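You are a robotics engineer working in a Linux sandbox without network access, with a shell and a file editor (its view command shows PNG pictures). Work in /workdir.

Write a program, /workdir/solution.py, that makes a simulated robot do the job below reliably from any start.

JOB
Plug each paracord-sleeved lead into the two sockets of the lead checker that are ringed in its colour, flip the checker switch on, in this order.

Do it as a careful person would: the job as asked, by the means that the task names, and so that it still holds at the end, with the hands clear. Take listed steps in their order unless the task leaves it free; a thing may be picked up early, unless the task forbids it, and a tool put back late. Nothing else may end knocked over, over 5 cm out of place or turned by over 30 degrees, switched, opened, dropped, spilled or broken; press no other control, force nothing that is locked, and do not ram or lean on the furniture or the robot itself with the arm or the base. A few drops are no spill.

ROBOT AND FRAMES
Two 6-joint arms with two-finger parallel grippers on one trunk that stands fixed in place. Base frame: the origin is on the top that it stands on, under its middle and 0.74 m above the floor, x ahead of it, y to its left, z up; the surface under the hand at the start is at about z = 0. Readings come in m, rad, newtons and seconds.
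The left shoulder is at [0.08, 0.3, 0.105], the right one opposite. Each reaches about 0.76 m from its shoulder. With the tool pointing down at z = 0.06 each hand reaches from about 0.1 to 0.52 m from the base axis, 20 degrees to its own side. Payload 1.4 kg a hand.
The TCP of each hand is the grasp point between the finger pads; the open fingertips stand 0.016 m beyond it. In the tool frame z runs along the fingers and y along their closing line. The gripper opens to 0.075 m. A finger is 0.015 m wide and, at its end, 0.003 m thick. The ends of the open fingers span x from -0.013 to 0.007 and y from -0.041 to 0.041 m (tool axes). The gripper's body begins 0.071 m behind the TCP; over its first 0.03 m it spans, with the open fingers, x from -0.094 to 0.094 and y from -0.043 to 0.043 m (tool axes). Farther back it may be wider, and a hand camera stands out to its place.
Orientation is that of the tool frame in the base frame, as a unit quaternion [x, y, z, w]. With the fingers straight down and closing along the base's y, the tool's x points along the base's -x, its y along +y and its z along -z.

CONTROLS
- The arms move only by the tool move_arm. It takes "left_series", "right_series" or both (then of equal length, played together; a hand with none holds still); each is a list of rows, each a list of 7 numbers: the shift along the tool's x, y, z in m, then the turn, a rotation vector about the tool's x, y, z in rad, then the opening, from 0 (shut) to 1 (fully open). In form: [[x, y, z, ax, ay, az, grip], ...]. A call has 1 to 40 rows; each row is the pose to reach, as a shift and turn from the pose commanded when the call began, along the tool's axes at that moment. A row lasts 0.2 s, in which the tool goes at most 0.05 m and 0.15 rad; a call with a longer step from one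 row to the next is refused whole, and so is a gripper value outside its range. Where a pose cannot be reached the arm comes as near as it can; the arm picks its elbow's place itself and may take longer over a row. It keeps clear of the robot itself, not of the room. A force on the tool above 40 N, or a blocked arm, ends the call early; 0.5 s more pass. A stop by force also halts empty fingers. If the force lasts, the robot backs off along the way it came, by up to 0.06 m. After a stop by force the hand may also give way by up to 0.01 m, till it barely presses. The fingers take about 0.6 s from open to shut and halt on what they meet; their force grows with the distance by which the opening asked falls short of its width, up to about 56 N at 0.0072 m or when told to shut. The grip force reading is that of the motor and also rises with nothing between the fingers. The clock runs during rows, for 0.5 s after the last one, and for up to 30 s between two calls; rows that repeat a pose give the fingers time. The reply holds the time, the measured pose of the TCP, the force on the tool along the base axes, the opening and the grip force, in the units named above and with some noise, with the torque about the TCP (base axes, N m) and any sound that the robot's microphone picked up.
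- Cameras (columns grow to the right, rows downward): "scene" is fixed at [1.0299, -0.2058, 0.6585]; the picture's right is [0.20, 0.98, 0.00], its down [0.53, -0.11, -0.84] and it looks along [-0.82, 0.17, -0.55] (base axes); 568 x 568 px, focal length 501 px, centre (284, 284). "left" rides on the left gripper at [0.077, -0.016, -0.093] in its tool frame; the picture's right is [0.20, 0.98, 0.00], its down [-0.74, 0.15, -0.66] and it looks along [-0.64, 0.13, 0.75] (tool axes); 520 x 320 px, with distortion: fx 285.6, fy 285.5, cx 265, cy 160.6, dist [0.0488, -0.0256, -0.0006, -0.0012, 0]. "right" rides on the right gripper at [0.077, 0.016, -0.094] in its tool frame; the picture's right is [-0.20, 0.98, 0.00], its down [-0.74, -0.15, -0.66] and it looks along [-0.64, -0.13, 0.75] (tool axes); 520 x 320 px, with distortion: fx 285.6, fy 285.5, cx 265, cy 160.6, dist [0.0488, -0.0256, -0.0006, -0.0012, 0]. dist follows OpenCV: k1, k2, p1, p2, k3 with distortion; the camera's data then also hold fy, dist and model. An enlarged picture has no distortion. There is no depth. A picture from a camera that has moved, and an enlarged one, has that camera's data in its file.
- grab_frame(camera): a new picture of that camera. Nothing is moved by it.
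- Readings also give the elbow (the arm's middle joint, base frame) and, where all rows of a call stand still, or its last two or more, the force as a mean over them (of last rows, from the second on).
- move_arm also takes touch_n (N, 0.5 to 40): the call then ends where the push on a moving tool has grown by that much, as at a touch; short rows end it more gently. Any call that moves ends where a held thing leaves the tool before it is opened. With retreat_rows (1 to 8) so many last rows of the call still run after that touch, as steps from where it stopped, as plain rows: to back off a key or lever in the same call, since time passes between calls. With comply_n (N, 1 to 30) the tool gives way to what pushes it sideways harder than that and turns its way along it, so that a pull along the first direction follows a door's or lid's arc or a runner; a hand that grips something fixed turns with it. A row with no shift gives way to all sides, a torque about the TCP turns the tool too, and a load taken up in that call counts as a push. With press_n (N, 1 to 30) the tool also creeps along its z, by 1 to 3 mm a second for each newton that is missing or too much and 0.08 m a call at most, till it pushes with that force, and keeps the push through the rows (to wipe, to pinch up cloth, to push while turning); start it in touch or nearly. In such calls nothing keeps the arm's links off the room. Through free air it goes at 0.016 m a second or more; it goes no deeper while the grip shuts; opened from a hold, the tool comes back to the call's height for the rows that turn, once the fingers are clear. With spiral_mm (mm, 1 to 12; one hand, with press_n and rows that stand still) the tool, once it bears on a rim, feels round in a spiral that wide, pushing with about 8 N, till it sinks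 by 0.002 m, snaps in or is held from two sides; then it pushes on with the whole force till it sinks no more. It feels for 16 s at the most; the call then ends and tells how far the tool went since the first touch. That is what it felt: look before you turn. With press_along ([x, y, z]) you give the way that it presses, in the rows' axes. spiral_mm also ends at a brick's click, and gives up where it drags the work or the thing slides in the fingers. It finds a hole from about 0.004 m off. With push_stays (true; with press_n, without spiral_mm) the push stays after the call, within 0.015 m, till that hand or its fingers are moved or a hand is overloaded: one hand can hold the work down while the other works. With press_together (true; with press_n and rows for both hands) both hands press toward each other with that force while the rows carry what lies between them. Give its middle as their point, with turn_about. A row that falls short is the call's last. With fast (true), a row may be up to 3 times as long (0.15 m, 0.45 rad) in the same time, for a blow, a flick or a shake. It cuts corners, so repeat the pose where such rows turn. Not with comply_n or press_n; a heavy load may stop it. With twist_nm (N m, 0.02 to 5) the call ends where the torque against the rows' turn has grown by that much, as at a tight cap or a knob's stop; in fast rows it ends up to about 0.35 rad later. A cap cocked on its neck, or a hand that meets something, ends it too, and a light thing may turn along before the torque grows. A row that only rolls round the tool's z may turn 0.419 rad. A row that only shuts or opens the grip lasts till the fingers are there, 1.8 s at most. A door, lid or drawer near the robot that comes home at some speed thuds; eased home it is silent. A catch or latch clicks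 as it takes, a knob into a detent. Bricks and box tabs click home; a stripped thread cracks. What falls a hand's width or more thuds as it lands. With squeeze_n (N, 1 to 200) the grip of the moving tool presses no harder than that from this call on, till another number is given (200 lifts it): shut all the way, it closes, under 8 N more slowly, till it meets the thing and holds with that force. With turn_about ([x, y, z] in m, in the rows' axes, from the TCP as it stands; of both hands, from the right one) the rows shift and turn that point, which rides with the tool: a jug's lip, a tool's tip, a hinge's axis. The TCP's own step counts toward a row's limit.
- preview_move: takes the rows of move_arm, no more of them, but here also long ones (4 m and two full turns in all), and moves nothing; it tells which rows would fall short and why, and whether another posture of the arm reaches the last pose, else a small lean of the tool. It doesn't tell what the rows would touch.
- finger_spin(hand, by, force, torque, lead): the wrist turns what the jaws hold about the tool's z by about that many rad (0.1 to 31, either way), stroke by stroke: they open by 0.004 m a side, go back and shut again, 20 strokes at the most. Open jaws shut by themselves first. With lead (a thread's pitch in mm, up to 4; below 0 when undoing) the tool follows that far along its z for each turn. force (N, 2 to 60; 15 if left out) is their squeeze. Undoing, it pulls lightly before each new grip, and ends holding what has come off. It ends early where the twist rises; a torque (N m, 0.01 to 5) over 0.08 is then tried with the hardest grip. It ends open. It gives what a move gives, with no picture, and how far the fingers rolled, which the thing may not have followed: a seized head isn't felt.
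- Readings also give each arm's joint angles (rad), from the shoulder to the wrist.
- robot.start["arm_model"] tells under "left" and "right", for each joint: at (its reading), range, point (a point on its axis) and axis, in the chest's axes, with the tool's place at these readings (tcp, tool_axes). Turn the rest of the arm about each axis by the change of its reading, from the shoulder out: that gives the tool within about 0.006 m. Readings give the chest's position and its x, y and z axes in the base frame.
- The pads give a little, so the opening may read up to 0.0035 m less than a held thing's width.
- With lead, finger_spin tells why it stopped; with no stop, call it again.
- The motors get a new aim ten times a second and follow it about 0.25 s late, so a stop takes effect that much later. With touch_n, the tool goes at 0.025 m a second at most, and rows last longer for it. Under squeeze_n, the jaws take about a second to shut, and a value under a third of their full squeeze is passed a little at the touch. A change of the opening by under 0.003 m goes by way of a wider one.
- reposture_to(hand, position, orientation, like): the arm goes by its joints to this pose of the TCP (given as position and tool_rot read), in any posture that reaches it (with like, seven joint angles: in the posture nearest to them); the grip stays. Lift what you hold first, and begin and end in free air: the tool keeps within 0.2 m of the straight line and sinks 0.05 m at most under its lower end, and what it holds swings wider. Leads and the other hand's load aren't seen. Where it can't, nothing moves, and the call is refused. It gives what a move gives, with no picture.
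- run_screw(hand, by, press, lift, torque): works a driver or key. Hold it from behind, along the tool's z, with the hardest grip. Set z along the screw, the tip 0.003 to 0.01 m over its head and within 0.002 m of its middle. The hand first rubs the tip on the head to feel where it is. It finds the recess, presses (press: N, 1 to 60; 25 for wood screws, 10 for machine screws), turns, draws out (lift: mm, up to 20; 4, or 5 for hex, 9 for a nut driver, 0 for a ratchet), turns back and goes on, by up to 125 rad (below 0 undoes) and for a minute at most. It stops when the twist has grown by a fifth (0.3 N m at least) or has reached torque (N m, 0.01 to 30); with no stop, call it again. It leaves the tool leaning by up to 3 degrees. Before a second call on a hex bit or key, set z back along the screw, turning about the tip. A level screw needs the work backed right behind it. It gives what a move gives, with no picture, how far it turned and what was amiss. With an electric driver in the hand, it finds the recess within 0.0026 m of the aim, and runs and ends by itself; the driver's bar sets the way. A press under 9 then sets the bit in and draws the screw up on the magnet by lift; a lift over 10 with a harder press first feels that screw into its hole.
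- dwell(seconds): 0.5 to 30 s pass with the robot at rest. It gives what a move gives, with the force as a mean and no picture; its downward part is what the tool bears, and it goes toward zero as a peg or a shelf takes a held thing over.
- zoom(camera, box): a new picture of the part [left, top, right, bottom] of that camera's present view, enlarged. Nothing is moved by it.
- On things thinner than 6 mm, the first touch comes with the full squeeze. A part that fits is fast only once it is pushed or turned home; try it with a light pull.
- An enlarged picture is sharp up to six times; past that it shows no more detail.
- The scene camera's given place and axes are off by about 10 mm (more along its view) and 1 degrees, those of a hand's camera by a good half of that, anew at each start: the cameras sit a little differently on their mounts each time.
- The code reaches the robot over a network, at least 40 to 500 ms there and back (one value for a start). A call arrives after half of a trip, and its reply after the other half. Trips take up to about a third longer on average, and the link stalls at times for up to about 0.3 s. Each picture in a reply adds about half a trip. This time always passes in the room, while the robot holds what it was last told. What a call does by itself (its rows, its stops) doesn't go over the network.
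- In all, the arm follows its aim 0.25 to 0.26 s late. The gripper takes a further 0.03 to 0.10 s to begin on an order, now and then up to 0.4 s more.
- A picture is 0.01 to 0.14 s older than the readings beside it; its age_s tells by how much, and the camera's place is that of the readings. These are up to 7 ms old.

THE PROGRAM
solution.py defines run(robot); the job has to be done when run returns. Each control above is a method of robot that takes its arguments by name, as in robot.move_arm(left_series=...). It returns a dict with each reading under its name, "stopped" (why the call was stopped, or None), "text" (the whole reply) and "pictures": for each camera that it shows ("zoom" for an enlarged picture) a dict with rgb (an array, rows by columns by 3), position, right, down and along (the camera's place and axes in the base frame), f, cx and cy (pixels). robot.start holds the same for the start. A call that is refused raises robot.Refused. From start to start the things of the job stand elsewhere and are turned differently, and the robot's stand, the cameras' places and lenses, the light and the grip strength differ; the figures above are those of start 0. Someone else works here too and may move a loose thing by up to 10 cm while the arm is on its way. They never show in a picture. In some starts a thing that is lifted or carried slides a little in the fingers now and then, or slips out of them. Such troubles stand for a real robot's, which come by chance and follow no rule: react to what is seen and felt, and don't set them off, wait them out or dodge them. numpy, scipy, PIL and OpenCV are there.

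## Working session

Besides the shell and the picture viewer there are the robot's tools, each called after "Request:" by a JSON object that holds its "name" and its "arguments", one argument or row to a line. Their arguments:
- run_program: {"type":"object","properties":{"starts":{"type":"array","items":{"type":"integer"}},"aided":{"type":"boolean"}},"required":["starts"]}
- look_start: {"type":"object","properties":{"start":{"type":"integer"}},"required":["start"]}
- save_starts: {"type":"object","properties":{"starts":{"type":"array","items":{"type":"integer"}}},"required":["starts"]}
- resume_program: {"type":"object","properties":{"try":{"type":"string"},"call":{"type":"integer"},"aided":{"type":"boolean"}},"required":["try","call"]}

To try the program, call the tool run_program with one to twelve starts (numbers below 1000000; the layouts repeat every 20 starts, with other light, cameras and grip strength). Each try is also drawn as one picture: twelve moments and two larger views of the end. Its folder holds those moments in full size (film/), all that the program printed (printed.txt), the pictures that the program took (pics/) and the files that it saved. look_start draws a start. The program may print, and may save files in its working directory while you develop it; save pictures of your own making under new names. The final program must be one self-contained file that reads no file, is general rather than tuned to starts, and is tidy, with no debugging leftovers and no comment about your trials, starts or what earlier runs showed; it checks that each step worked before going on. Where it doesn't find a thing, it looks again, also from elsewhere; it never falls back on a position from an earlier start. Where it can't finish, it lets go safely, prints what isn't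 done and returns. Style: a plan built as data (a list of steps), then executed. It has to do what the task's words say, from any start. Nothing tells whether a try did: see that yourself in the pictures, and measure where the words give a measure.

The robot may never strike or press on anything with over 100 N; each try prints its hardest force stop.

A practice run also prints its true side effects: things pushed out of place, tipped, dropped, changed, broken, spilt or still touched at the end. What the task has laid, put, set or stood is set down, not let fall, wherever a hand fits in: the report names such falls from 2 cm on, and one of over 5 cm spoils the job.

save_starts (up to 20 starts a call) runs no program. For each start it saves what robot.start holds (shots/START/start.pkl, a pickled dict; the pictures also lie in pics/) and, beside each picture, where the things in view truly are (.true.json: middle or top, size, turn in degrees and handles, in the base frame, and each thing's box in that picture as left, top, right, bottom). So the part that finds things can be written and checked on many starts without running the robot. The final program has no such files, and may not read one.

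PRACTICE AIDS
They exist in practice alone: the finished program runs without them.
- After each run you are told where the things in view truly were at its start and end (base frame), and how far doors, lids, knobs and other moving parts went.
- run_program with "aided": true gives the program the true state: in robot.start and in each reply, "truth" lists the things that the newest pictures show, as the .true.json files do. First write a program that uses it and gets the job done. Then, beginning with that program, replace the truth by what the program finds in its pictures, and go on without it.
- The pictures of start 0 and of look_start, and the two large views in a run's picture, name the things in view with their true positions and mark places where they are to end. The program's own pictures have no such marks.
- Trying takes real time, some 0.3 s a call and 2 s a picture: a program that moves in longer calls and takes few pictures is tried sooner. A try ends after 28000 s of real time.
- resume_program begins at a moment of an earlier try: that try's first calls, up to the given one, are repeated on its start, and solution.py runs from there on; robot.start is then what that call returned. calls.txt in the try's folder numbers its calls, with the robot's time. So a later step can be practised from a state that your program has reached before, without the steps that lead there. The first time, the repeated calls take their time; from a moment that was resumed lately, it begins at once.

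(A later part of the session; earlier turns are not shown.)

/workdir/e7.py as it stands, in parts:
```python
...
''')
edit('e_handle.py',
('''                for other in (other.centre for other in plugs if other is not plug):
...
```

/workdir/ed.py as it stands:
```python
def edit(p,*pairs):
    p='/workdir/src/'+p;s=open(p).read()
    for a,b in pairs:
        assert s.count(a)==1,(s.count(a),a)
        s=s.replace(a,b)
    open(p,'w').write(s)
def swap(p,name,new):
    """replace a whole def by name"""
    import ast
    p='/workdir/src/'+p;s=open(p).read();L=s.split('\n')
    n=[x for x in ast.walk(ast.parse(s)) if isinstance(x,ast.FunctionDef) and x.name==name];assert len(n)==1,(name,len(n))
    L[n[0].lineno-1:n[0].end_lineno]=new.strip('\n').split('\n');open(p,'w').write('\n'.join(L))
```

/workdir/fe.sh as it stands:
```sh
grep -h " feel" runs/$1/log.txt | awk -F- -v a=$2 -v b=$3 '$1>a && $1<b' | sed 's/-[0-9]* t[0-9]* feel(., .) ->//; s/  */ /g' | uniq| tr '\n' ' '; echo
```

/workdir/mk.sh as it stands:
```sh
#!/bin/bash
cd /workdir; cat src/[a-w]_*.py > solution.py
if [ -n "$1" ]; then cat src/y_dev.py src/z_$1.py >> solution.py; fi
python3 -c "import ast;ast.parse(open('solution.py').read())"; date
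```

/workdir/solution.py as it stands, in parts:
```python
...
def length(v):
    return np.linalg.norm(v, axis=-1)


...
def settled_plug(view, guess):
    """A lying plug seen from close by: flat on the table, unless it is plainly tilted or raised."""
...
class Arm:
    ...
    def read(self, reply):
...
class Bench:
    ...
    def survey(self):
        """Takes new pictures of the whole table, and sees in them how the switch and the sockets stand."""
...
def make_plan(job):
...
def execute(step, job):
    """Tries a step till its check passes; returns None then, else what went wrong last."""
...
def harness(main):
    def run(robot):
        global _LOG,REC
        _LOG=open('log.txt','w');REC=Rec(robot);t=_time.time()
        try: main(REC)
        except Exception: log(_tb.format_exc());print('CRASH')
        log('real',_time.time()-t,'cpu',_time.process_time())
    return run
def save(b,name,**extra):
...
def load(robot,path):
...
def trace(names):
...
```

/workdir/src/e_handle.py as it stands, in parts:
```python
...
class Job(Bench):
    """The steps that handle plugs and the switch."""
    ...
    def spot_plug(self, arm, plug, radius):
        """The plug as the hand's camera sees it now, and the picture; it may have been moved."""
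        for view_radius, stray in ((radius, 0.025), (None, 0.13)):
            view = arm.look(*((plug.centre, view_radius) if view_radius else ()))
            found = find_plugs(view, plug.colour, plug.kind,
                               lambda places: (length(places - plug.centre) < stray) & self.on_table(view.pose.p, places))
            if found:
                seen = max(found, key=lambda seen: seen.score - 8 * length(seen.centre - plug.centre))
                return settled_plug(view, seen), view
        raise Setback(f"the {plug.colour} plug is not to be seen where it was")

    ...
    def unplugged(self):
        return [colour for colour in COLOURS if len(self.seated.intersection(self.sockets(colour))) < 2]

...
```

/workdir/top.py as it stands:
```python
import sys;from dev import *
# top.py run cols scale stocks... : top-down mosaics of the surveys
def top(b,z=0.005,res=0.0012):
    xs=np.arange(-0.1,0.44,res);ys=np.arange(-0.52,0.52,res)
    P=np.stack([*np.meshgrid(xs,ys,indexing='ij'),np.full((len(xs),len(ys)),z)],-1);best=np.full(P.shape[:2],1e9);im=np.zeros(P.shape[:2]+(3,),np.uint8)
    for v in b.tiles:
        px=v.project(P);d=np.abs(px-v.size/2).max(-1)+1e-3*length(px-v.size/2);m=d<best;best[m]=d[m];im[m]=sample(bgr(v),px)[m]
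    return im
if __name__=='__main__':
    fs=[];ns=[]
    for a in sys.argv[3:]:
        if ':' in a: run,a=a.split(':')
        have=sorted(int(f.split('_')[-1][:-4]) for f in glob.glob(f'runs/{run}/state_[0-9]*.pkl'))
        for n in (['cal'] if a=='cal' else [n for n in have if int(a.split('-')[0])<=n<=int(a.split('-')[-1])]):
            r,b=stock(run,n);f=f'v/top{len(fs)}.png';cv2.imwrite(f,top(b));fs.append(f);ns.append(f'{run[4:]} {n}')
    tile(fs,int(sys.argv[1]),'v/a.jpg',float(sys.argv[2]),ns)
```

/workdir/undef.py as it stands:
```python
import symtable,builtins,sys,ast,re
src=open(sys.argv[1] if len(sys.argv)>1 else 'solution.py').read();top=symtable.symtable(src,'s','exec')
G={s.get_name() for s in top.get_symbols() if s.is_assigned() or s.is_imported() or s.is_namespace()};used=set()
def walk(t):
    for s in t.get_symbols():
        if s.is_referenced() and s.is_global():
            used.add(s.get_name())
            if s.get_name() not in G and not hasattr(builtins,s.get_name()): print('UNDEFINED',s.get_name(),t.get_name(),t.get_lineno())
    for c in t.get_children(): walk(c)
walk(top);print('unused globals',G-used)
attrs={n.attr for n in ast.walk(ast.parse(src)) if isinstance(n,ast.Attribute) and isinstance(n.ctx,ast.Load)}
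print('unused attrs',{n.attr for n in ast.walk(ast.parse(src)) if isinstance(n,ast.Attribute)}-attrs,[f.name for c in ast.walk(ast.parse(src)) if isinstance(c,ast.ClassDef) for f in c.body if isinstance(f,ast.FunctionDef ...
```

```bash
cd /workdir; cat > e9.py <<'E'
from ed import *
edit('e_handle.py',
('''            if found:
                seen = max(found, key=lambda seen: seen.score - 8 * length(seen.centre - plug.centre))
                return settled_plug(view, seen), view
''','''            found = [seen for seen in (settled_plug(view, rough) for rough in found) if seen.score > 0.33]
            if found:
                return max(found, key=lambda seen: seen.score - 25 * length(seen.centre - plug.centre)), view
'''))
E
python3 e9.py; cat > src/z_exp5.py <<'E'

def main(robot):
    trace("choose spot_plug approach pick check_hold put_down feel seat insert deliver next_lead survey let_go find_loose choose_drag drag press_home unplug push_switch learn_arm find_checker free_hands laying_pose")
    b,_=load(robot,STATE)
    for a in b.arms: a.read(robot.r.start)
    b.survey()
    stock=Job.take_stock
    def take_stock(b):
        stock(b);save(b,REC.n)
    Job.take_stock=take_stock
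    save(b,'cal')
    PRE(b)
    for step in make_plan(b)[:UPTO]:
        t=execute(step._replace(tries=TRIES),b)
        if t: print(step.name,t);break
    print(b.unplugged())
run=harness(main)
E
cat > res.sh <<'E'
# res.sh RUN CALL UPTO TRIES [pre-expression]
./mk.sh exp5; echo "STATE='/workdir/runs/$1/state_$2.pkl';UPTO=$3;TRIES=$4;PRE=lambda b:${5:-0}" >> solution.py
E
sh res.sh 014_start202 376 7 6; python3 undef.py; sed -n '375,378p' runs/014_start202/calls.txt
```

```text
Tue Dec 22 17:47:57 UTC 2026
UNDEFINED REC run 1922
UNDEFINED REC save 1929
UNDEFINED REC g 1969
UNDEFINED REC take_stock 1987
unused globals {'run', '_os'}
unused attrs {'last', 'truth'} []
375 596.3 s zoom
376 596.7 s zoom
377 604.3 s move_arm
378 604.5 s zoom
```

Request:
{"name": "resume_program", "arguments": {
  "try": "014_start202",
  "call": 376
}}

```text
start 202: the program ran to its end; ended at 741 s after 102 calls; force stops 0; side effects: none; picture: runs/015_start202/film.png
truly, at the start (base frame, m): yellow lead middle [0.371, 0.379, 0.006]; yellow plug middle [0.252, 0.322, 0.008], turned 108.0 degrees; teal lead middle [0.452, 0.383, 0.003]; teal plug middle [0.334, 0.412, 0.006], turned 66.0 degrees; teal plug middle [0.35, 0.453, 0.006], turned 66.0 degrees; red lead middle [0.413, -0.247, 0.003]; purple lead middle [0.403, 0.137, 0.003]; purple plug middle [0.459, 0.019, 0.008], turned -164.0 degrees; purple plug middle [0.417, 0.007, 0.008], turned -164.0 degrees; green lead middle [0.525, -0.053, 0.003]; green plug middle [0.435, -0.137, 0.006], turned 123.0 degrees; green plug middle [0.411, -0.1, 0.006], turned 123.0 degrees; checker switch middle [0.275, 0.087, 0.079], slid to 0.0 (shut 0.0, open 0.018); middle gear middle [0.315, 0.685, 0.011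], turned 90.0 degrees; small gear middle [0.23, 0.668, 0.021], turned 90.0 degrees
truly, at the end (base frame, m): yellow lead middle [0.379, 0.018, 0.029]; yellow plug middle [0.305, 0.133, 0.034], turned 90.0 degrees; yellow plug middle [0.305, -0.111, 0.034], turned 91.0 degrees; teal lead middle [0.382, 0.069, 0.029]; teal plug middle [0.313, 0.24, 0.034], turned 88.0 degrees; teal plug middle [0.313, -0.075, 0.034], turned 91.0 degrees; red lead middle [0.413, -0.247, 0.003]; red plug middle [0.315, -0.335, 0.008], turned 122.0 degrees; red plug middle [0.292, -0.298, 0.008], turned 122.0 degrees; purple lead middle [0.43, 0.046, 0.013]; purple plug middle [0.305, -0.003, 0.034], turned 90.0 degrees; purple plug middle [0.305, 0.097, 0.034], turned 90.0 degrees; green lead middle [0.419, 0.103, 0.018]; green plug middle [0.313, 0.169, 0.034], turned 89.0 degrees; green plug middle [0.313, 0.033, 0.034], turned 91.0 degrees; checker switch middle [0.275, 0.087, 0.079], slid to 0.0 (shut 0.0, open 0.018)
truly, parts that move: checker switch slides from 0 (shut) to 18 (open) mm: 0 at the start, 0 to 0 on the way, 0 at the end
['red']
```

```bash
cd /workdir; python3 lg.py 015_start202 0 200| cut -c1-900; sh fe.sh 015_start202 0 200; cp -r src old/src9; ./mk.sh exp4
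```

```text
015_start202: |4 survey() occ [] seated 6 knob 22.0
4 t0  (L, <teal c[125.8 111 6] y77.7 u0.2 s0.79>, (0, 0, 0, 0.002), 9) |6 see ([128.3 105.2 8.9] y92.2 u-15.9 s0.93>) |8 see ([128.6 105 9.1] y92.2 u-17.2 s0.95>) |10 see ([128.3 105.8 10] y92.2 u-16.3 s0.86>) g (0, 0, -0.0698, 0.002)) |14 h [1.5 0.2 12.8] y-0.0 u12.7 s0.81> w 10.7 |24 h [1.6 0.2 12.6] y-0.0 u12.8 s0.72> w 10.7 x2 |54 survey() occ [] seated 7 knob 22.0
54 t672  (L, <teal c[211.1 133.3 6] y70.9 u3.8 s0.93>, (0, 0, 0, 0.002), 1) |56 see ([213.1 133.1 6] y76.6 u-0.0 s0.92>) |58 see ([212.9 133.3 6] y76.6 u-0.0 s0.92>) g (0, 0, 0, 0.002)) |62 h [0.4 0.2 12.4] y-0.0 u0.2 s0.82> w 10.8 |74 h [0.4 0.3 12.4] y0.0 u0.2 s0.70> w 10.8 x1 |102 survey() occ [] seated 8 knob 22.0 real 194
30 (5.23, [ 2.2 -1.5 -3.5]) 32 (4.77, [-1.3 0.9 -1.4]) 33 (5.19, [-4.5 0.1 -2. ]) 34 (5.24, [-5.7 0.2 -2. ]) 35 (7.06, [-6.3 0.2 -2.4]) 36 (9.23, [-5.5 -0.2 -2.7]) 37 (11.5, [-5. -0.4 -3. ]) 38 (13.9, [-3.9 -0.4 -3.5]) 39 (14.2, [-7.7 -0.5 -3.6]) 40 (-0.889, [-13.9 0.5 -0.3]) 41 (-3.89, [-13.9 0.8 -0.5]) 80 (4.54, [-4.2 0.2 -1.6]) 81 (4.6, [-7.4 0.4 -2. ]) 82 (5.16, [-8. 0.4 -2.8]) 83 (6.98, [-8.6 -0.1 -2.9]) 84 (9.27, [-7.9 -0.6 -3. ]) 85 (11.6, [-8.4 -0.8 -3.2]) 86 (14, [-8.2 -1.1 -3.4]) 87 (15.8, [-11.7 -1.2 -3. ]) 88 (-0.128, [-13.7 0.5 -2. ]) 89 (-3.23, [-12.3 2.1 -2.4]) 
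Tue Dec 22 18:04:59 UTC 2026
```

Request:
{"name": "run_program", "arguments": {
  "starts": [302,305,307,308,309,310,312,300,301,313,315,322]
}}

```text
start 302: the program ran to its end; ended at 805 s after 588 calls; force stops 0; side effects: none; picture: runs/016_start302/film.png
truly, at the start (base frame, m): yellow lead middle [0.371, 0.379, 0.006]; yellow plug middle [0.252, 0.322, 0.008], turned 108.0 degrees; yellow plug middle [0.242, 0.364, 0.008], turned 105.0 degrees; teal lead middle [0.452, 0.383, 0.003]; teal plug middle [0.334, 0.412, 0.006], turned 66.0 degrees; teal plug middle [0.35, 0.453, 0.006], turned 66.0 degrees; red lead middle [0.413, -0.247, 0.003]; red plug middle [0.315, -0.335, 0.008], turned 122.0 degrees; red plug middle [0.292, -0.298, 0.008], turned 122.0 degrees; purple lead middle [0.403, 0.137, 0.003]; purple plug middle [0.459, 0.019, 0.008], turned -164.0 degrees; purple plug middle [0.417, 0.007, 0.008], turned -164.0 degrees; green lead middle [0.525, -0.053, 0.003]; green plug middle [0.435, -0.137, 0.006], turned 123.0 degrees; green plug middle [0.411, -0.1, 0.006], turned 123.0 degrees; checker switch middle [0.275, 0.087, 0.079], slid to 0.0 (shut 0.0, open 0.018)
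truly, at the end (base frame, m): yellow lead middle [0.379, 0.018, 0.028]; yellow plug middle [0.305, 0.133, 0.034], turned 90.0 degrees; yellow plug middle [0.305, -0.111, 0.034], turned 91.0 degrees; teal lead middle [0.381, 0.069, 0.027]; teal plug middle [0.313, 0.24, 0.034], turned 88.0 degrees; teal plug middle [0.313, -0.075, 0.034], turned 90.0 degrees; red lead middle [0.402, 0.082, 0.028]; red plug middle [0.305, 0.205, 0.034], turned 90.0 degrees; red plug middle [0.305, -0.039, 0.034], turned 90.0 degrees; purple lead middle [0.43, 0.048, 0.013]; purple plug middle [0.305, -0.003, 0.034], turned 90.0 degrees; purple plug middle [0.305, 0.097, 0.034], turned 90.0 degrees; green lead middle [0.418, 0.104, 0.017]; green plug middle [0.313, 0.169, 0.034], turned 89.0 degrees; green plug middle [0.313, 0.033, 0.034], turned 91.0 degrees; checker switch middle [0.275, 0.105, 0.079], slid to 0.018 (shut 0.0, open 0.018)
truly, parts that move: checker switch slides from 0 (shut) to 18 (open) mm: 0 at the start, 0 to 18 on the way, 18 at the end
All leads are plugged and the checker is on.

start 305: the program ran to its end; ended at 985 s after 654 calls; force stops 0; side effects: none; picture: runs/016_start305/film.png
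truly, at the start (base frame, m): yellow lead middle [0.315, 0.374, 0.007]; yellow plug middle [0.197, 0.321, 0.008], turned 105.0 degrees; yellow plug middle [0.186, 0.363, 0.008], turned 105.0 degrees; teal lead middle [0.434, 0.312, 0.003]; teal plug middle [0.32, 0.358, 0.006], turned 58.0 degrees; teal plug middle [0.343, 0.395, 0.006], turned 58.0 degrees; red lead middle [0.35, -0.335, 0.003]; red plug middle [0.242, -0.41, 0.008], turned 115.0 degrees; red plug middle [0.223, -0.37, 0.008], turned 115.0 degrees; purple lead middle [0.296, -0.034, 0.003]; purple plug middle [0.37, -0.135, 0.008], turned -143.0 degrees; purple plug middle [0.335, -0.161, 0.008], turned -143.0 degrees; green lead middle [0.366, -0.255, 0.003]; green plug middle [0.249, -0.296, 0.006], turned 99.0 degrees; green plug middle [0.242, -0.253, 0.006], turned 99.0 degrees; checker switch middle [0.225, 0.037, 0.079], slid to 0.0 (shut 0.0, open 0.018)
truly, at the end (base frame, m): yellow lead middle [0.342, -0.036, 0.025]; yellow plug middle [0.256, 0.083, 0.034], turned 89.0 degrees; yellow plug middle [0.255, -0.161, 0.034], turned 91.0 degrees; teal lead middle [0.347, 0.034, 0.04]; teal plug middle [0.263, 0.19, 0.034], turned 88.0 degrees; teal plug middle [0.263, -0.124, 0.034], turned 92.0 degrees; red lead middle [0.347, 0.032, 0.048]; red plug middle [0.255, 0.155, 0.034], turned 89.0 degrees; red plug middle [0.256, -0.089, 0.034], turned 90.0 degrees; purple lead middle [0.353, 0.015, 0.023]; purple plug middle [0.255, -0.053, 0.034], turned 91.0 degrees; purple plug middle [0.255, 0.047, 0.034], turned 90.0 degrees; green lead middle [0.366, 0.037, 0.034]; green plug middle [0.263, 0.119, 0.034], turned 89.0 degrees; green plug middle [0.263, -0.017, 0.034], turned 90.0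 degrees; checker switch middle [0.225, 0.055, 0.079], slid to 0.018 (shut 0.0, open 0.018)
truly, parts that move: checker switch slides from 0 (shut) to 18 (open) mm: 0 at the start, 0 to 18 on the way, 18 at the end
All leads are plugged and the checker is on.

start 307: the program ran to its end; ended at 1215 s after 660 calls; force stops 0; side effects: none; picture: runs/016_start307/film.png
truly, at the start (base frame, m): yellow lead middle [0.482, 0.318, 0.004]; yellow plug middle [0.359, 0.276, 0.008], turned 100.0 degrees; yellow plug middle [0.352, 0.319, 0.008], turned 99.0 degrees; teal lead middle [0.368, 0.271, 0.003]; teal plug middle [0.245, 0.274, 0.006], turned 78.0 degrees; teal plug middle [0.254, 0.317, 0.006], turned 79.0 degrees; red lead middle [0.538, -0.35, 0.003]; red plug middle [0.411, -0.383, 0.008], turned 95.0 degrees; red plug middle [0.407, -0.339, 0.008], turned 95.0 degrees; purple lead middle [0.404, 0.119, 0.003]; purple plug middle [0.478, 0.011, 0.008], turned -155.0 degrees; purple plug middle [0.439, -0.007, 0.008], turned -155.0 degrees; green lead middle [0.513, -0.238, 0.003]; green plug middle [0.397, -0.196, 0.006], turned 60.0 degrees; green plug middle [0.419, -0.158, 0.006], turned 60.0 degrees; checker switch middle [0.225, 0.037, 0.079], slid to 0.0 (shut 0.0, open 0.018)
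truly, at the end (base frame, m): yellow lead middle [0.353, -0.036, 0.025]; yellow plug middle [0.255, 0.083, 0.034], turned 89.0 degrees; yellow plug middle [0.255, -0.161, 0.034], turned 91.0 degrees; teal lead middle [0.339, 0.033, 0.033]; teal plug middle [0.263, 0.19, 0.034], turned 88.0 degrees; teal plug middle [0.263, -0.125, 0.034], turned 91.0 degrees; red lead middle [0.348, 0.032, 0.026]; red plug middle [0.255, 0.155, 0.034], turned 90.0 degrees; red plug middle [0.255, -0.089, 0.034], turned 91.0 degrees; purple lead middle [0.372, -0.037, 0.017]; purple plug middle [0.256, -0.053, 0.034], turned 90.0 degrees; purple plug middle [0.255, 0.047, 0.034], turned 89.0 degrees; green lead middle [0.369, 0.052, 0.019]; green plug middle [0.263, 0.119, 0.034], turned 90.0 degrees; green plug middle [0.263, -0.017, 0.034], turned 91.0 degrees; checker switch middle [0.225, 0.055, 0.079], slid to 0.018 (shut 0.0, open 0.018)
truly, parts that move: checker switch slides from 0 (shut) to 18 (open) mm: 0 at the start, 0 to 18 on the way, 18 at the end
All leads are plugged and the checker is on.

start 308: the program ran to its end; ended at 792 s after 587 calls; force stops 0; side effects: none; picture: runs/016_start308/film.png
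truly, at the start (base frame, m): yellow lead middle [0.526, 0.259, 0.003]; yellow plug middle [0.421, 0.181, 0.008], turned 117.0 degrees; yellow plug middle [0.402, 0.22, 0.008], turned 117.0 degrees; teal lead middle [0.406, 0.357, 0.003]; teal plug middle [0.299, 0.296, 0.006], turned 109.0 degrees; teal plug middle [0.285, 0.338, 0.006], turned 109.0 degrees; red lead middle [0.461, -0.465, 0.006]; red plug middle [0.336, -0.424, 0.008], turned 63.0 degrees; red plug middle [0.357, -0.384, 0.007], turned 62.0 degrees; purple lead middle [0.44, -0.06, 0.003]; purple plug middle [0.471, -0.187, 0.008], turned -176.0 degrees; purple plug middle [0.427, -0.19, 0.008], turned -176.0 degrees; green lead middle [0.351, -0.433, 0.003]; checker switch middle [0.225, -0.013, 0.079], slid to 0.0 (shut 0.0, open 0.018)
truly, at the end (base frame, m): yellow lead middle [0.35, -0.089, 0.03]; yellow plug middle [0.255, 0.033, 0.034], turned 89.0 degrees; yellow plug middle [0.255, -0.211, 0.034], turned 91.0 degrees; teal lead middle [0.338, -0.018, 0.033]; teal plug middle [0.263, 0.141, 0.034], turned 89.0 degrees; teal plug middle [0.263, -0.175, 0.034], turned 91.0 degrees; red lead middle [0.345, -0.017, 0.023]; red plug middle [0.255, 0.105, 0.034], turned 89.0 degrees; red plug middle [0.255, -0.139, 0.034], turned 91.0 degrees; purple lead middle [0.38, -0.045, 0.014]; purple plug middle [0.256, -0.103, 0.034], turned 90.0 degrees; purple plug middle [0.255, -0.003, 0.034], turned 90.0 degrees; green lead middle [0.371, -0.004, 0.02]; green plug middle [0.263, 0.069, 0.034], turned 89.0 degrees; green plug middle [0.263, -0.067, 0.034], turned 91.0 degrees; checker switch middle [0.225, 0.005, 0.079], slid to 0.018 (shut 0.0, open 0.018)
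truly, parts that move: checker switch slides from 0 (shut) to 18 (open) mm: 0 at the start, 0 to 18 on the way, 18 at the end
All leads are plugged and the checker is on.

start 309: the program ran to its end; ended at 945 s after 658 calls; force stops 0; side effects: none; picture: runs/016_start309/film.png
truly, at the start (base frame, m): yellow lead middle [0.298, 0.257, 0.008]; yellow plug middle [0.17, 0.25, 0.008], turned 87.0 degrees; yellow plug middle [0.172, 0.294, 0.008], turned 87.0 degrees; teal lead middle [0.375, 0.299, 0.003]; teal plug middle [0.287, 0.213, 0.006], turned 124.0 degrees; teal plug middle [0.262, 0.249, 0.006], turned 124.0 degrees; red lead middle [0.453, -0.443, 0.003]; red plug middle [0.322, -0.446, 0.008], turned 82.0 degrees; red plug middle [0.328, -0.403, 0.008], turned 82.0 degrees; purple lead middle [0.435, 0.066, 0.003]; purple plug middle [0.382, -0.054, 0.008], turned 146.0 degrees; purple plug middle [0.346, -0.029, 0.008], turned 146.0 degrees; green lead middle [0.438, -0.345, 0.003]; green plug middle [0.316, -0.33, 0.006], turned 73.0 degrees; green plug middle [0.329, -0.288, 0.006], turned 73.0 degrees; checker switch middle [0.225, -0.013, 0.079], slid to 0.0 (shut 0.0, open 0.018)
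truly, at the end (base frame, m): yellow lead middle [0.346, -0.09, 0.025]; yellow plug middle [0.256, 0.033, 0.034], turned 89.0 degrees; yellow plug middle [0.256, -0.211, 0.034], turned 91.0 degrees; teal lead middle [0.341, -0.018, 0.032]; teal plug middle [0.263, 0.14, 0.034], turned 89.0 degrees; teal plug middle [0.263, -0.175, 0.034], turned 91.0 degrees; red lead middle [0.347, -0.018, 0.025]; red plug middle [0.255, 0.105, 0.034], turned 90.0 degrees; red plug middle [0.255, -0.139, 0.034], turned 91.0 degrees; purple lead middle [0.381, -0.051, 0.016]; purple plug middle [0.255, -0.103, 0.034], turned 90.0 degrees; purple plug middle [0.255, -0.003, 0.034], turned 90.0 degrees; green lead middle [0.369, 0.002, 0.02]; green plug middle [0.263, 0.069, 0.034], turned 89.0 degrees; green plug middle [0.263, -0.067, 0.034], turned 91.0 degrees; checker switch middle [0.225, 0.005, 0.079], slid to 0.018 (shut 0.0, open 0.018)
truly, parts that move: checker switch slides from 0 (shut) to 18 (open) mm: 0 at the start, 0 to 18 on the way, 18 at the end
All leads are plugged and the checker is on.

start 310: the program ran to its end; ended at 753 s after 576 calls; force stops 0; side effects: none; picture: runs/016_start310/film.png
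truly, at the start (base frame, m): yellow lead middle [0.399, 0.292, 0.009]; yellow plug middle [0.286, 0.229, 0.008], turned 111.0 degrees; yellow plug middle [0.27, 0.271, 0.008], turned 111.0 degrees; teal lead middle [0.515, 0.28, 0.003]; teal plug middle [0.392, 0.292, 0.006], turned 74.0 degrees; teal plug middle [0.404, 0.334, 0.006], turned 74.0 degrees; red lead middle [0.424, -0.51, 0.003]; red plug middle [0.296, -0.48, 0.008], turned 67.0 degrees; red plug middle [0.313, -0.44, 0.008], turned 67.0 degrees; purple lead middle [0.362, -0.026, 0.003]; purple plug middle [0.388, -0.154, 0.008], turned -178.0 degrees; purple plug middle [0.344, -0.155, 0.008], turned -178.0 degrees; green lead middle [0.554, -0.31, 0.003]; green plug middle [0.432, -0.291, 0.006], turned 71.0 degrees; green plug middle [0.446, -0.249, 0.006], turned 71.0 degrees; checker switch middle [0.225, -0.013, 0.079], slid to 0.0 (shut 0.0, open 0.018)
truly, at the end (base frame, m): yellow lead middle [0.34, -0.083, 0.023]; yellow plug middle [0.255, 0.033, 0.034], turned 89.0 degrees; yellow plug middle [0.255, -0.211, 0.034], turned 91.0 degrees; teal lead middle [0.341, -0.018, 0.035]; teal plug middle [0.263, 0.14, 0.034], turned 88.0 degrees; teal plug middle [0.263, -0.174, 0.034], turned 91.0 degrees; red lead middle [0.35, -0.021, 0.029]; red plug middle [0.255, 0.105, 0.034], turned 89.0 degrees; red plug middle [0.255, -0.139, 0.034], turned 90.0 degrees; purple lead middle [0.382, -0.052, 0.015]; purple plug middle [0.256, -0.103, 0.034], turned 90.0 degrees; purple plug middle [0.256, -0.003, 0.034], turned 90.0 degrees; green lead middle [0.369, 0.003, 0.019]; green plug middle [0.263, 0.069, 0.034], turned 89.0 degrees; green plug middle [0.264, -0.067, 0.034], turned 91.0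 degrees; checker switch middle [0.225, 0.005, 0.079], slid to 0.018 (shut 0.0, open 0.018)
truly, parts that move: checker switch slides from 0 (shut) to 18 (open) mm: 0 at the start, 0 to 18 on the way, 18 at the end
All leads are plugged and the checker is on.

start 312: the program ran to its end; ended at 1013 s after 667 calls; force stops 0; side effects: none; picture: runs/016_start312/film.png
truly, at the start (base frame, m): yellow lead middle [0.345, 0.313, 0.009]; yellow plug middle [0.231, 0.25, 0.008], turned 109.0 degrees; yellow plug middle [0.217, 0.292, 0.008], turned 109.0 degrees; teal lead middle [0.455, 0.282, 0.003]; teal plug middle [0.332, 0.296, 0.006], turned 73.0 degrees; teal plug middle [0.345, 0.338, 0.006], turned 73.0 degrees; red lead middle [0.285, -0.368, 0.003]; red plug middle [0.155, -0.347, 0.008], turned 71.0 degrees; purple lead middle [0.303, 0.102, 0.003]; purple plug middle [0.38, -0.001, 0.008], turned -149.0 degrees; purple plug middle [0.342, -0.024, 0.008], turned -149.0 degrees; green lead middle [0.4, -0.33, 0.003]; green plug middle [0.286, -0.283, 0.006], turned 57.0 degrees; green plug middle [0.31, -0.246, 0.006], turned 57.0 degrees; checker switch middle [0.225, -0.013, 0.079], slid to 0.0 (shut 0.0, open 0.018); middle gear middle [0.265, 0.585, 0.011], turned 90.0 degrees
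truly, at the end (base frame, m): yellow lead middle [0.349, -0.092, 0.028]; yellow plug middle [0.255, 0.033, 0.034], turned 89.0 degrees; yellow plug middle [0.255, -0.211, 0.034], turned 90.0 degrees; teal lead middle [0.341, -0.018, 0.031]; teal plug middle [0.263, 0.14, 0.034], turned 89.0 degrees; teal plug middle [0.263, -0.175, 0.034], turned 91.0 degrees; red lead middle [0.349, -0.018, 0.026]; red plug middle [0.256, 0.105, 0.034], turned 89.0 degrees; red plug middle [0.255, -0.139, 0.034], turned 91.0 degrees; purple lead middle [0.38, -0.06, 0.015]; purple plug middle [0.255, -0.103, 0.034], turned 90.0 degrees; purple plug middle [0.255, -0.003, 0.034], turned 90.0 degrees; green lead middle [0.369, 0.003, 0.019]; green plug middle [0.263, 0.069, 0.034], turned 89.0 degrees; green plug middle [0.263, -0.067, 0.034], turned 91.0 degrees; checker switch middle [0.225, 0.005, 0.079], slid to 0.018 (shut 0.0, open 0.018)
truly, parts that move: checker switch slides from 0 (shut) to 18 (open) mm: 0 at the start, 0 to 18 on the way, 18 at the end
All leads are plugged and the checker is on.

start 300: the program ran to its end; ended at 792 s after 579 calls; force stops 0; side effects: none; picture: runs/016_start300/film.png
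truly, at the start (base frame, m): yellow lead middle [0.479, 0.184, 0.003]; yellow plug middle [0.356, 0.229, 0.008], turned 60.0 degrees; yellow plug middle [0.378, 0.267, 0.008], turned 60.0 degrees; teal lead middle [0.39, 0.31, 0.003]; teal plug middle [0.279, 0.257, 0.006], turned 106.0 degrees; teal plug middle [0.267, 0.299, 0.006], turned 106.0 degrees; red lead middle [0.339, -0.386, 0.003]; red plug middle [0.233, -0.463, 0.008], turned 117.0 degrees; red plug middle [0.213, -0.424, 0.008], turned 117.0 degrees; purple lead middle [0.496, -0.055, 0.003]; purple plug middle [0.52, -0.184, 0.008], turned -180.0 degrees; purple plug middle [0.476, -0.184, 0.008], turned -180.0 degrees; green lead middle [0.447, -0.231, 0.003]; green plug middle [0.323, -0.229, 0.006], turned 79.0 degrees; green plug middle [0.332, -0.186, 0.006], turned 79.0 degrees; checker switch middle [0.225, -0.013, 0.079], slid to 0.0 (shut 0.0, open 0.018)
truly, at the end (base frame, m): yellow lead middle [0.347, -0.088, 0.025]; yellow plug middle [0.255, 0.033, 0.034], turned 89.0 degrees; yellow plug middle [0.255, -0.211, 0.034], turned 91.0 degrees; teal lead middle [0.34, -0.017, 0.033]; teal plug middle [0.263, 0.14, 0.034], turned 89.0 degrees; teal plug middle [0.263, -0.175, 0.034], turned 91.0 degrees; red lead middle [0.349, -0.019, 0.027]; red plug middle [0.255, 0.105, 0.034], turned 89.0 degrees; red plug middle [0.255, -0.139, 0.034], turned 91.0 degrees; purple lead middle [0.38, -0.056, 0.014]; purple plug middle [0.255, -0.103, 0.034], turned 90.0 degrees; purple plug middle [0.255, -0.003, 0.034], turned 90.0 degrees; green lead middle [0.369, 0.003, 0.018]; green plug middle [0.263, 0.069, 0.034], turned 89.0 degrees; green plug middle [0.263, -0.067, 0.034], turned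 91.0 degrees; checker switch middle [0.225, 0.005, 0.079], slid to 0.018 (shut 0.0, open 0.018)
truly, parts that move: checker switch slides from 0 (shut) to 18 (open) mm: 0 at the start, 0 to 18 on the way, 18 at the end
All leads are plugged and the checker is on.

start 301: the program ran to its end; ended at 1029 s after 584 calls; force stops 0; side effects: none; picture: runs/016_start301/film.png
truly, at the start (base frame, m): yellow lead middle [0.504, 0.265, 0.003]; yellow plug middle [0.406, 0.179, 0.008], turned 121.0 degrees; yellow plug middle [0.383, 0.216, 0.008], turned 121.0 degrees; teal lead middle [0.373, 0.263, 0.003]; teal plug middle [0.251, 0.233, 0.006], turned 75.0 degrees; teal plug middle [0.262, 0.276, 0.006], turned 75.0 degrees; red lead middle [0.289, -0.427, 0.003]; red plug middle [0.168, -0.374, 0.008], turned 57.0 degrees; red plug middle [0.193, -0.338, 0.008], turned 57.0 degrees; purple lead middle [0.457, 0.125, 0.003]; purple plug middle [0.467, -0.002, 0.008], turned -178.0 degrees; purple plug middle [0.423, -0.004, 0.008], turned -178.0 degrees; green lead middle [0.535, -0.257, 0.003]; green plug middle [0.42, -0.301, 0.006], turned 101.0 degrees; green plug middle [0.412, -0.258, 0.006], turned 101.0 degrees; checker switch middle [0.225, -0.013, 0.079], slid to 0.0 (shut 0.0, open 0.018)
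truly, at the end (base frame, m): yellow lead middle [0.346, -0.089, 0.024]; yellow plug middle [0.255, 0.033, 0.034], turned 89.0 degrees; yellow plug middle [0.255, -0.211, 0.034], turned 91.0 degrees; teal lead middle [0.335, -0.018, 0.034]; teal plug middle [0.263, 0.14, 0.034], turned 88.0 degrees; teal plug middle [0.263, -0.175, 0.034], turned 91.0 degrees; red lead middle [0.352, -0.017, 0.028]; red plug middle [0.255, 0.105, 0.034], turned 89.0 degrees; red plug middle [0.255, -0.139, 0.034], turned 90.0 degrees; purple lead middle [0.38, -0.062, 0.014]; purple plug middle [0.256, -0.103, 0.034], turned 90.0 degrees; purple plug middle [0.255, -0.003, 0.034], turned 90.0 degrees; green lead middle [0.369, 0.003, 0.019]; green plug middle [0.263, 0.069, 0.034], turned 89.0 degrees; green plug middle [0.263, -0.067, 0.034], turned 91.0 degrees; checker switch middle [0.225, 0.005, 0.079], slid to 0.018 (shut 0.0, open 0.018)
truly, parts that move: checker switch slides from 0 (shut) to 18 (open) mm: 0 at the start, 0 to 18 on the way, 18 at the end
All leads are plugged and the checker is on.

start 313: the program ran to its end; ended at 967 s after 582 calls; force stops 0; side effects: none; picture: runs/016_start313/film.png
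truly, at the start (base frame, m): yellow lead middle [0.435, 0.117, 0.003]; yellow plug middle [0.304, 0.114, 0.008], turned 81.0 degrees; yellow plug middle [0.311, 0.158, 0.008], turned 81.0 degrees; teal lead middle [0.504, 0.348, 0.003]; teal plug middle [0.394, 0.293, 0.006], turned 107.0 degrees; teal plug middle [0.381, 0.335, 0.006], turned 107.0 degrees; red lead middle [0.333, -0.415, 0.003]; red plug middle [0.216, -0.356, 0.008], turned 73.0 degrees; purple lead middle [0.373, -0.063, 0.003]; purple plug middle [0.443, -0.174, 0.008], turned -158.0 degrees; purple plug middle [0.403, -0.19, 0.008], turned -157.0 degrees; green lead middle [0.41, -0.245, 0.003]; green plug middle [0.319, -0.328, 0.006], turned 122.0 degrees; green plug middle [0.295, -0.291, 0.006], turned 122.0 degrees; checker switch middle [0.225, -0.013, 0.079], slid to 0.0 (shut 0.0, open 0.018)
truly, at the end (base frame, m): yellow lead middle [0.347, -0.088, 0.027]; yellow plug middle [0.255, 0.033, 0.034], turned 89.0 degrees; yellow plug middle [0.255, -0.211, 0.034], turned 91.0 degrees; teal lead middle [0.34, -0.017, 0.033]; teal plug middle [0.263, 0.141, 0.034], turned 89.0 degrees; teal plug middle [0.263, -0.175, 0.034], turned 91.0 degrees; red lead middle [0.349, -0.019, 0.027]; red plug middle [0.255, 0.105, 0.034], turned 89.0 degrees; red plug middle [0.255, -0.139, 0.034], turned 91.0 degrees; purple lead middle [0.381, -0.054, 0.014]; purple plug middle [0.256, -0.103, 0.034], turned 90.0 degrees; purple plug middle [0.255, -0.003, 0.034], turned 90.0 degrees; green lead middle [0.369, 0.002, 0.018]; green plug middle [0.263, 0.069, 0.034], turned 89.0 degrees; green plug middle [0.263, -0.067, 0.034], turned 91.0 degrees; checker switch middle [0.225, 0.005, 0.079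], slid to 0.018 (shut 0.0, open 0.018)
truly, parts that move: checker switch slides from 0 (shut) to 18 (open) mm: 0 at the start, 0 to 18 on the way, 18 at the end
All leads are plugged and the checker is on.

start 315: the program ran to its end; ended at 1081 s after 673 calls; force stops 0; side effects: none; picture: runs/016_start315/film.png
truly, at the start (base frame, m): yellow lead middle [0.491, 0.27, 0.003]; yellow plug middle [0.368, 0.224, 0.008], turned 102.0 degrees; yellow plug middle [0.36, 0.268, 0.008], turned 100.0 degrees; teal lead middle [0.539, 0.484, 0.003]; teal plug middle [0.455, 0.394, 0.006], turned 127.0 degrees; teal plug middle [0.429, 0.43, 0.006], turned 127.0 degrees; red lead middle [0.351, -0.32, 0.003]; red plug middle [0.233, -0.377, 0.008], turned 106.0 degrees; red plug middle [0.221, -0.334, 0.008], turned 106.0 degrees; purple lead middle [0.498, 0.155, 0.003]; purple plug middle [0.533, 0.029, 0.008], turned -174.0 degrees; purple plug middle [0.489, 0.025, 0.008], turned -174.0 degrees; green lead middle [0.491, -0.181, 0.003]; green plug middle [0.368, -0.171, 0.006], turned 75.0 degrees; green plug middle [0.379, -0.128, 0.006], turned 75.0 degrees; checker switch middle [0.275, 0.087, 0.079], slid to 0.0 (shut 0.0, open 0.018)
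truly, at the end (base frame, m): yellow lead middle [0.399, 0.011, 0.026]; yellow plug middle [0.305, 0.133, 0.034], turned 89.0 degrees; yellow plug middle [0.305, -0.111, 0.034], turned 91.0 degrees; teal lead middle [0.392, 0.082, 0.03]; teal plug middle [0.313, 0.24, 0.034], turned 88.0 degrees; teal plug middle [0.313, -0.075, 0.034], turned 91.0 degrees; red lead middle [0.398, 0.082, 0.025]; red plug middle [0.305, 0.205, 0.034], turned 90.0 degrees; red plug middle [0.305, -0.039, 0.034], turned 90.0 degrees; purple lead middle [0.408, 0.033, 0.018]; purple plug middle [0.305, -0.003, 0.034], turned 90.0 degrees; purple plug middle [0.305, 0.097, 0.034], turned 90.0 degrees; green lead middle [0.418, 0.103, 0.016]; green plug middle [0.313, 0.169, 0.034], turned 89.0 degrees; green plug middle [0.313, 0.033, 0.034], turned 91.0 degrees; checker switch middle [0.275, 0.105, 0.079], slid to 0.018 (shut 0.0, open 0.018)
truly, parts that move: checker switch slides from 0 (shut) to 18 (open) mm: 0 at the start, 0 to 18 on the way, 18 at the end
All leads are plugged and the checker is on.

start 322: the program ran to its end; ended at 872 s after 581 calls; force stops 0; side effects: none; picture: runs/016_start322/film.png
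truly, at the start (base frame, m): yellow lead middle [0.371, 0.379, 0.006]; yellow plug middle [0.252, 0.322, 0.008], turned 108.0 degrees; teal lead middle [0.452, 0.383, 0.003]; teal plug middle [0.334, 0.412, 0.006], turned 66.0 degrees; teal plug middle [0.35, 0.453, 0.006], turned 66.0 degrees; red lead middle [0.413, -0.247, 0.003]; red plug middle [0.292, -0.298, 0.008], turned 122.0 degrees; purple lead middle [0.403, 0.137, 0.003]; purple plug middle [0.459, 0.019, 0.008], turned -164.0 degrees; purple plug middle [0.417, 0.007, 0.008], turned -164.0 degrees; green lead middle [0.525, -0.053, 0.003]; green plug middle [0.435, -0.137, 0.006], turned 123.0 degrees; green plug middle [0.411, -0.1, 0.006], turned 123.0 degrees; checker switch middle [0.275, 0.087, 0.079], slid to 0.0 (shut 0.0, open 0.018); middle gear middle [0.315, 0.685, 0.011], turned 90.0 degrees; small gear middle [0.23, 0.668, 0.021], turned 90.0 degrees
truly, at the end (base frame, m): yellow lead middle [0.379, 0.017, 0.028]; yellow plug middle [0.305, 0.133, 0.034], turned 90.0 degrees; yellow plug middle [0.306, -0.111, 0.034], turned 91.0 degrees; teal lead middle [0.381, 0.068, 0.025]; teal plug middle [0.314, 0.24, 0.034], turned 87.0 degrees; teal plug middle [0.313, -0.075, 0.034], turned 91.0 degrees; red lead middle [0.4, 0.083, 0.03]; red plug middle [0.306, 0.205, 0.034], turned 90.0 degrees; red plug middle [0.305, -0.039, 0.034], turned 90.0 degrees; purple lead middle [0.43, 0.047, 0.012]; purple plug middle [0.305, -0.003, 0.034], turned 90.0 degrees; purple plug middle [0.306, 0.097, 0.034], turned 90.0 degrees; green lead middle [0.419, 0.103, 0.017]; green plug middle [0.313, 0.169, 0.034], turned 89.0 degrees; green plug middle [0.313, 0.033, 0.034], turned 91.0 degrees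; checker switch middle [0.275, 0.105, 0.079], slid to 0.018 (shut 0.0, open 0.018)
truly, parts that move: checker switch slides from 0 (shut) to 18 (open) mm: 0 at the start, 0 to 18 on the way, 18 at the end
All leads are plugged and the checker is on.
```

```bash
cd /workdir; python3 lg.py '016_*' | sed 's/ |[LR][a-z][0-9] x1/./g'; python3 top.py 3 0.6 016_start305:cal 170-480
```

```text
016_start300:.......... { [570] {'heard': 'click'} } 571:push_switch real 1023
016_start301:... |Rg7 x2...... { [575] {'heard': 'click'} } 576:push_switch real 1148
016_start302:...... |Lt9 x4... { [579] {'heard': 'click'} } 580:push_switch real 1084
016_start305:........ |Lt9 !494 pick: left fingers came down on something; |Lt9 !510 pick: left fingers came down on something; |none 535:drag. |Lt1 x2 { [645] {'heard': 'click'} } 646:push_switch real 1201
016_start307:... |Ly0 !281 seat: yellow plug did not snap home; 297:put_down....... { [651] {'heard': 'click'} } 652:push_switch real 1364
016_start308:.......... { [578] {'heard': 'click'} } 579:push_switch real 1031
016_start309:... |Ly0 !281 seat: yellow plug did not snap home; 297:put_down....... { [649] {'heard': 'click'} } 650:push_switch real 1180
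016_start310:.......... { [567] {'heard': 'click'} } 568:push_switch real 989
016_start312:... |Ly0 !286 seat: yellow plug did not snap home; 302:put_down |Ry0 x2...... { [658] {'heard': 'click'} } 659:push_switch real 1222
016_start313:.......... { [573] {'heard': 'click'} } 574:push_switch real 1115
016_start315: |Lp5 !85 deliver: purple plug needs another grip; 96:put_down. |Lp3 !165 pick: fingers took more than purple plug, or took it askew; |Rp3 !183 deliver: purple plug needs another grip; 209:put_down......... { [664] {'heard': 'click'} } 665:push_switch real 1242
016_start322:.......... { [572] {'heard': 'click'} } 573:push_switch real 1105
```

View /workdir/v/a.jpg

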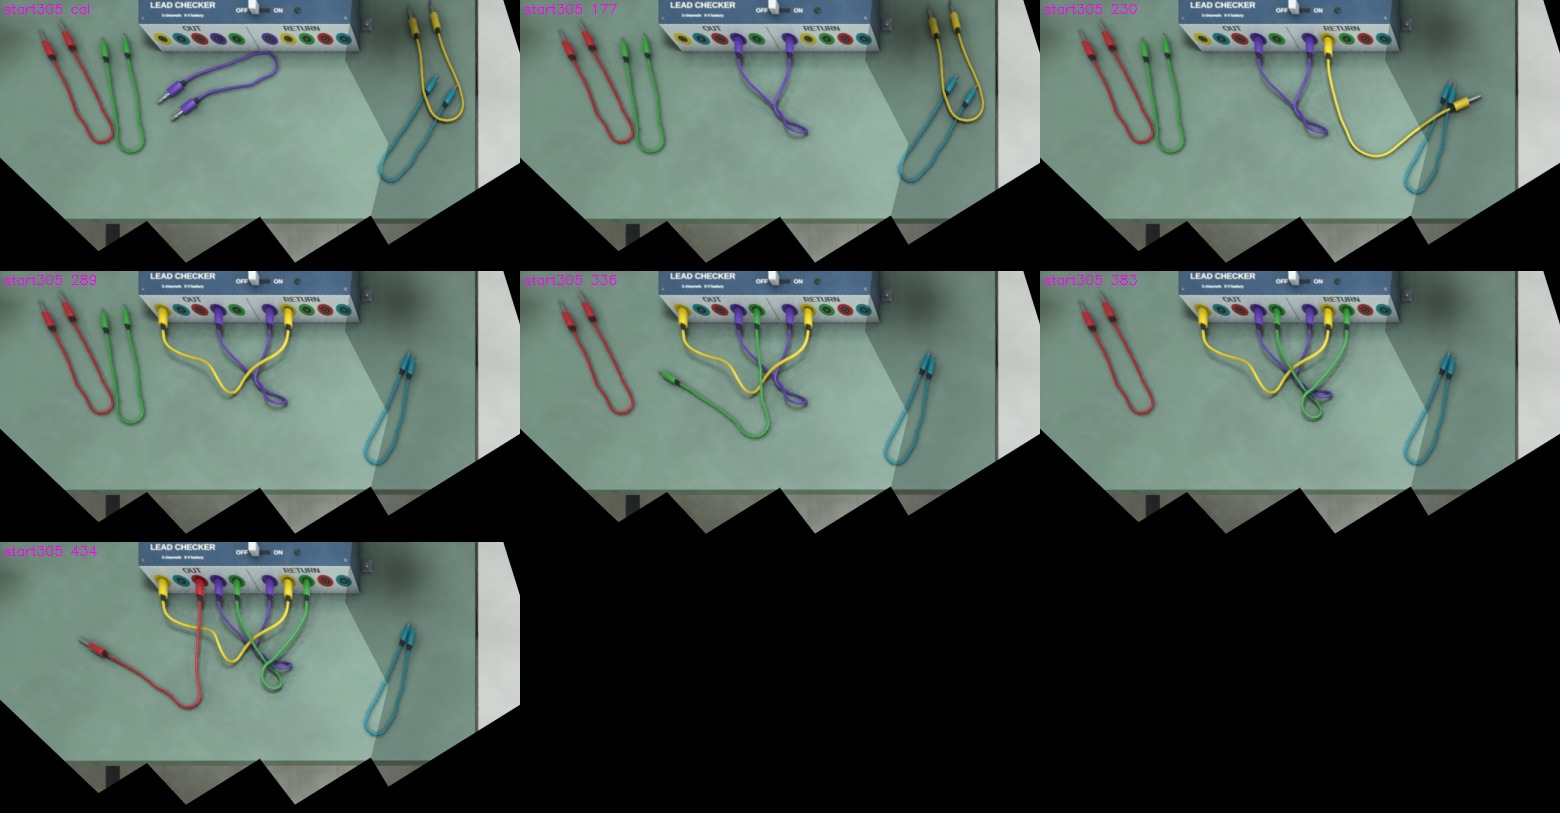

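```bash
cd /workdir; for s in 307 309 312; do echo == $s; sh fe.sh 016_start$s 235 290; python3 lg.py 016_start$s 225 290 | cut -c1-700|tail -1; grep -h 'insert(L, 0' runs/016_start$s/log.txt; done; grep -h 'insert(L, 0' runs/01[46]_*/log.txt | sed 's/.*insert//' | tr '\n' ' '
```

```text
== 307
257 (4.83, [-2.3 -0.3 -1.1]) 258 (5.85, [-3.1 -0.4 -1.2]) 260 (2.82, [-10.7 -1. 4. ]) 261 (3.06, [-12.5 -1.5 3.7]) 262 (5.09, [-13.1 -1. 3.6]) 263 (6.79, [-14. -1.5 3.7]) 264 (8.61, [-14.4 -2. 3.3]) 265 (9.57, [-19.9 -1.9 3.8]) 266 (9.71, [-21.1 -2.2 3.3]) 267 (11.9, [-21. -2.9 2.9]) 268 (13.5, [-21.4 -3.6 3.3]) 269 (15.8, [-21.5 -3.9 2.8]) 270 (18.8, [-20.9 -4.4 2.4]) 271 (21.3, [-22.2 -5.3 2.7]) 272 (0.447, [-22. -1.7 2.8]) 273 (0.527, [-20.2 -1.3 3. ]) 274 (-0.937, [-18.7 -0.3 3.1]) 275 (-2.73, [-18.3 0.4 3.1]) 276 (-4.6, [-17.9 1. 3.3]) 277 (-6.68, [-17.9 1.5 3. ]) 278 (-8.62, [-17.4 2.1 2.7]) 279 (-0.94, [22.4 -8.8 -5.1]) 
227 t465  (L, <yellow c[119.6 286.5 7.5] y123.4 u-1.6 s0.94>, (0, 0, 0, -0.003), 0) |229 see ([120.3 286.8 7.5] y123.9 u-0.0 s0.89>) |231 see ([120.4 286.7 7.5] y124.1 u-0.0 s0.87>) g (0, 0, 0, 0.002)) |235 h [1.2 -0.1 12.2] y-0.1 u0.7 s0.82> w 13.8 |251 h [1.3 -0.1 12.1] y-0.1 u0.9 s0.75> w 13.8 !281 seat: yellow plug did not snap home; |281 laying_pose(L) -> P[121.5 160.1 20.5]
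251-281 insert(L, 0, -0.209) SETBACK the yellow plug did not snap home
== 309
256 (1.99, [-12.3 -0. 2.2]) 257 (2.33, [-14. -0. 1.9]) 258 (3.9, [-14.5 -0.7 1.9]) 259 (5.98, [-14.5 -0.5 1.5]) 260 (8.12, [-15.1 -0.5 1.2]) 261 (8.56, [-21.8 -0.2 1.7]) 262 (8.3, [-23.3 -0.5 1.8]) 263 (9.73, [-23.6 -0.9 1.2]) 264 (11.2, [-24. -1.1 1.5]) 265 (12.7, [-24.5 -1.6 1.3]) 266 (13.7, [-24.9 -1.9 2. ]) 267 (15.1, [-25.3 -2.2 1.2]) 268 (17.3, [-25.6 -2.3 0.9]) 269 (19.9, [-25.9 -2.8 0.6]) 270 (22.4, [-27.1 -3.2 1.4]) 271 (1.01, [-24.3 -0.8 1.4]) 272 (1.58, [-21.4 -0.3 1.1]) 273 (1.73, [-21.3 -0.1 1.2]) 274 (0.178, [-21. 0.1 1.5]) 275 (-1.38, [-20.2 0.7 1.4]) 276 (-3.3, [-19.7 1.1 1.4]) 277 (-5.11, [-18.9 1.5 1.3]) 278 (-6.29, [-13. 1.5 1.4]) 279 (-0.808, [10.9 -3.5 -0.8]) 
225 t374  (L, <yellow c[45.2 312.7 7.5] y138.4 u-2.5 s0.94>, (0, 0, 0, 0.002), 0) |227 see ([48 312.6 7.5] y138.7 u-0.0 s0.82>) |229 see ([48.1 311.6 7.5] y138.5 u-0.0 s0.78>) g (0, 0, 0, 0.002)) |233 h [1.9 0.3 9.4] y0.0 u0.4 s0.78> w 13.9 |250 h [2.1 0.2 9] y0.1 u0.6 s0.77> w 13.9 !281 seat: yellow plug did not snap home; |281 laying_pose(L) -> P[122.2 159.8 17.5]
250-281 insert(L, 0, -0.419) SETBACK the yellow plug did not snap home
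== 312
252 (3.43, [-3.3 -0.8 0.2]) 253 (4.32, [-4.1 -1.4 0.4]) 255 (4.54, [-3.1 0.4 -2.6]) 256 (5.19, [-3.8 -0.2 -3. ]) 258 (4.35, [-3. 2.5 0.4]) 259 (5.47, [-4. 1.3 -0.5]) 261 (1.72, [-11.9 -0.2 4.4]) 262 (1.93, [-12.8 -0.1 4.4]) 263 (3.52, [-13.3 -0.5 4. ]) 264 (5.09, [-14. -0.9 4. ]) 265 (6.36, [-14.7 -0.6 3.8]) 266 (7.88, [-16.5 -1.3 4.1]) 267 (8.93, [-20.9 -1. 3.7]) 268 (8.08, [-22.7 -0.7 3.9]) 269 (9.3, [-23.2 -1.4 3.8]) 270 (10.5, [-23.7 -1.5 3.7]) 271 (12.2, [-23.8 -1.7 3.8]) 272 (14.2, [-24. -2.2 3.7]) 273 (16.1, [-24.6 -2.9 3.9]) 274 (18.4, [-25.3 -3.7 4. ]) 275 (20.1, [-26.6 -3.8 4.4]) 276 (22.3, [-28.5 -4.4 4.1]) 277 (0.757, [-23.6 -1. 3. ]) 278 (1.25, [-19.8 -0. 2.8]) 279 (1.42, [-19.7 0.1 3.4]) 280 (-0.284, [-19.3 0.6 3.3]) 281 (-2.39, [-18.6 1. 3. ]) 282 (-3.75, [-17.5 1.8 2.4]) 283 (-5.3, [-12.5 1.7 2.2]) 284 (-1.21, [ 6.8 -2. 1.7]) 
016_start312: |226 see ([97.6 301.6 7.5] y124.1 u-0.0 s0.76>) g (0, 0, 0, 0.002)) |230 h [2.1 -0.1 10.5] y-0.1 u0.6 s0.80> w 13.7 |246 h [2.3 -0.1 10.4] y-0.1 u0.8 s0.68> w 13.7 !286 seat: yellow plug did not snap home; |286 laying_pose(L) -> P[122.5 160.1 18.8]
246-286 insert(L, 0, -0.419) SETBACK the yellow plug did not snap home
(L, 0, -0.419) -> None (L, 0, -0.419) -> None (L, 0, -0.209) -> None (L, 0, -0.419) -> None (L, 0, -0.419) -> None (L, 0, -0.314) -> None (L, 0, -0.419) -> None (L, 0, -0.471) -> None (L, 0, -0.419) -> None (L, 0, -0.419) -> None (L, 0, -0.419) -> None (L, 0, -0.419) -> None (L, 0, -0.419) -> None (L, 0, -0.419) -> None (L, 0, -0.209) -> None (L, 0, -0.209) -> None (L, 0, -0.209) SETBACK the yellow plug did not snap home (L, 0, -0.419) -> None (L, 0, -0.419) SETBACK the yellow plug did not snap home (L, 0, -0.419) -> None (L, 0, -0.419) SETBACK the yellow plug did not snap home (L, 0, -0.419) -> None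 (L, 0, -0.157) -> None (L, 0, -0.209) -> None 
```

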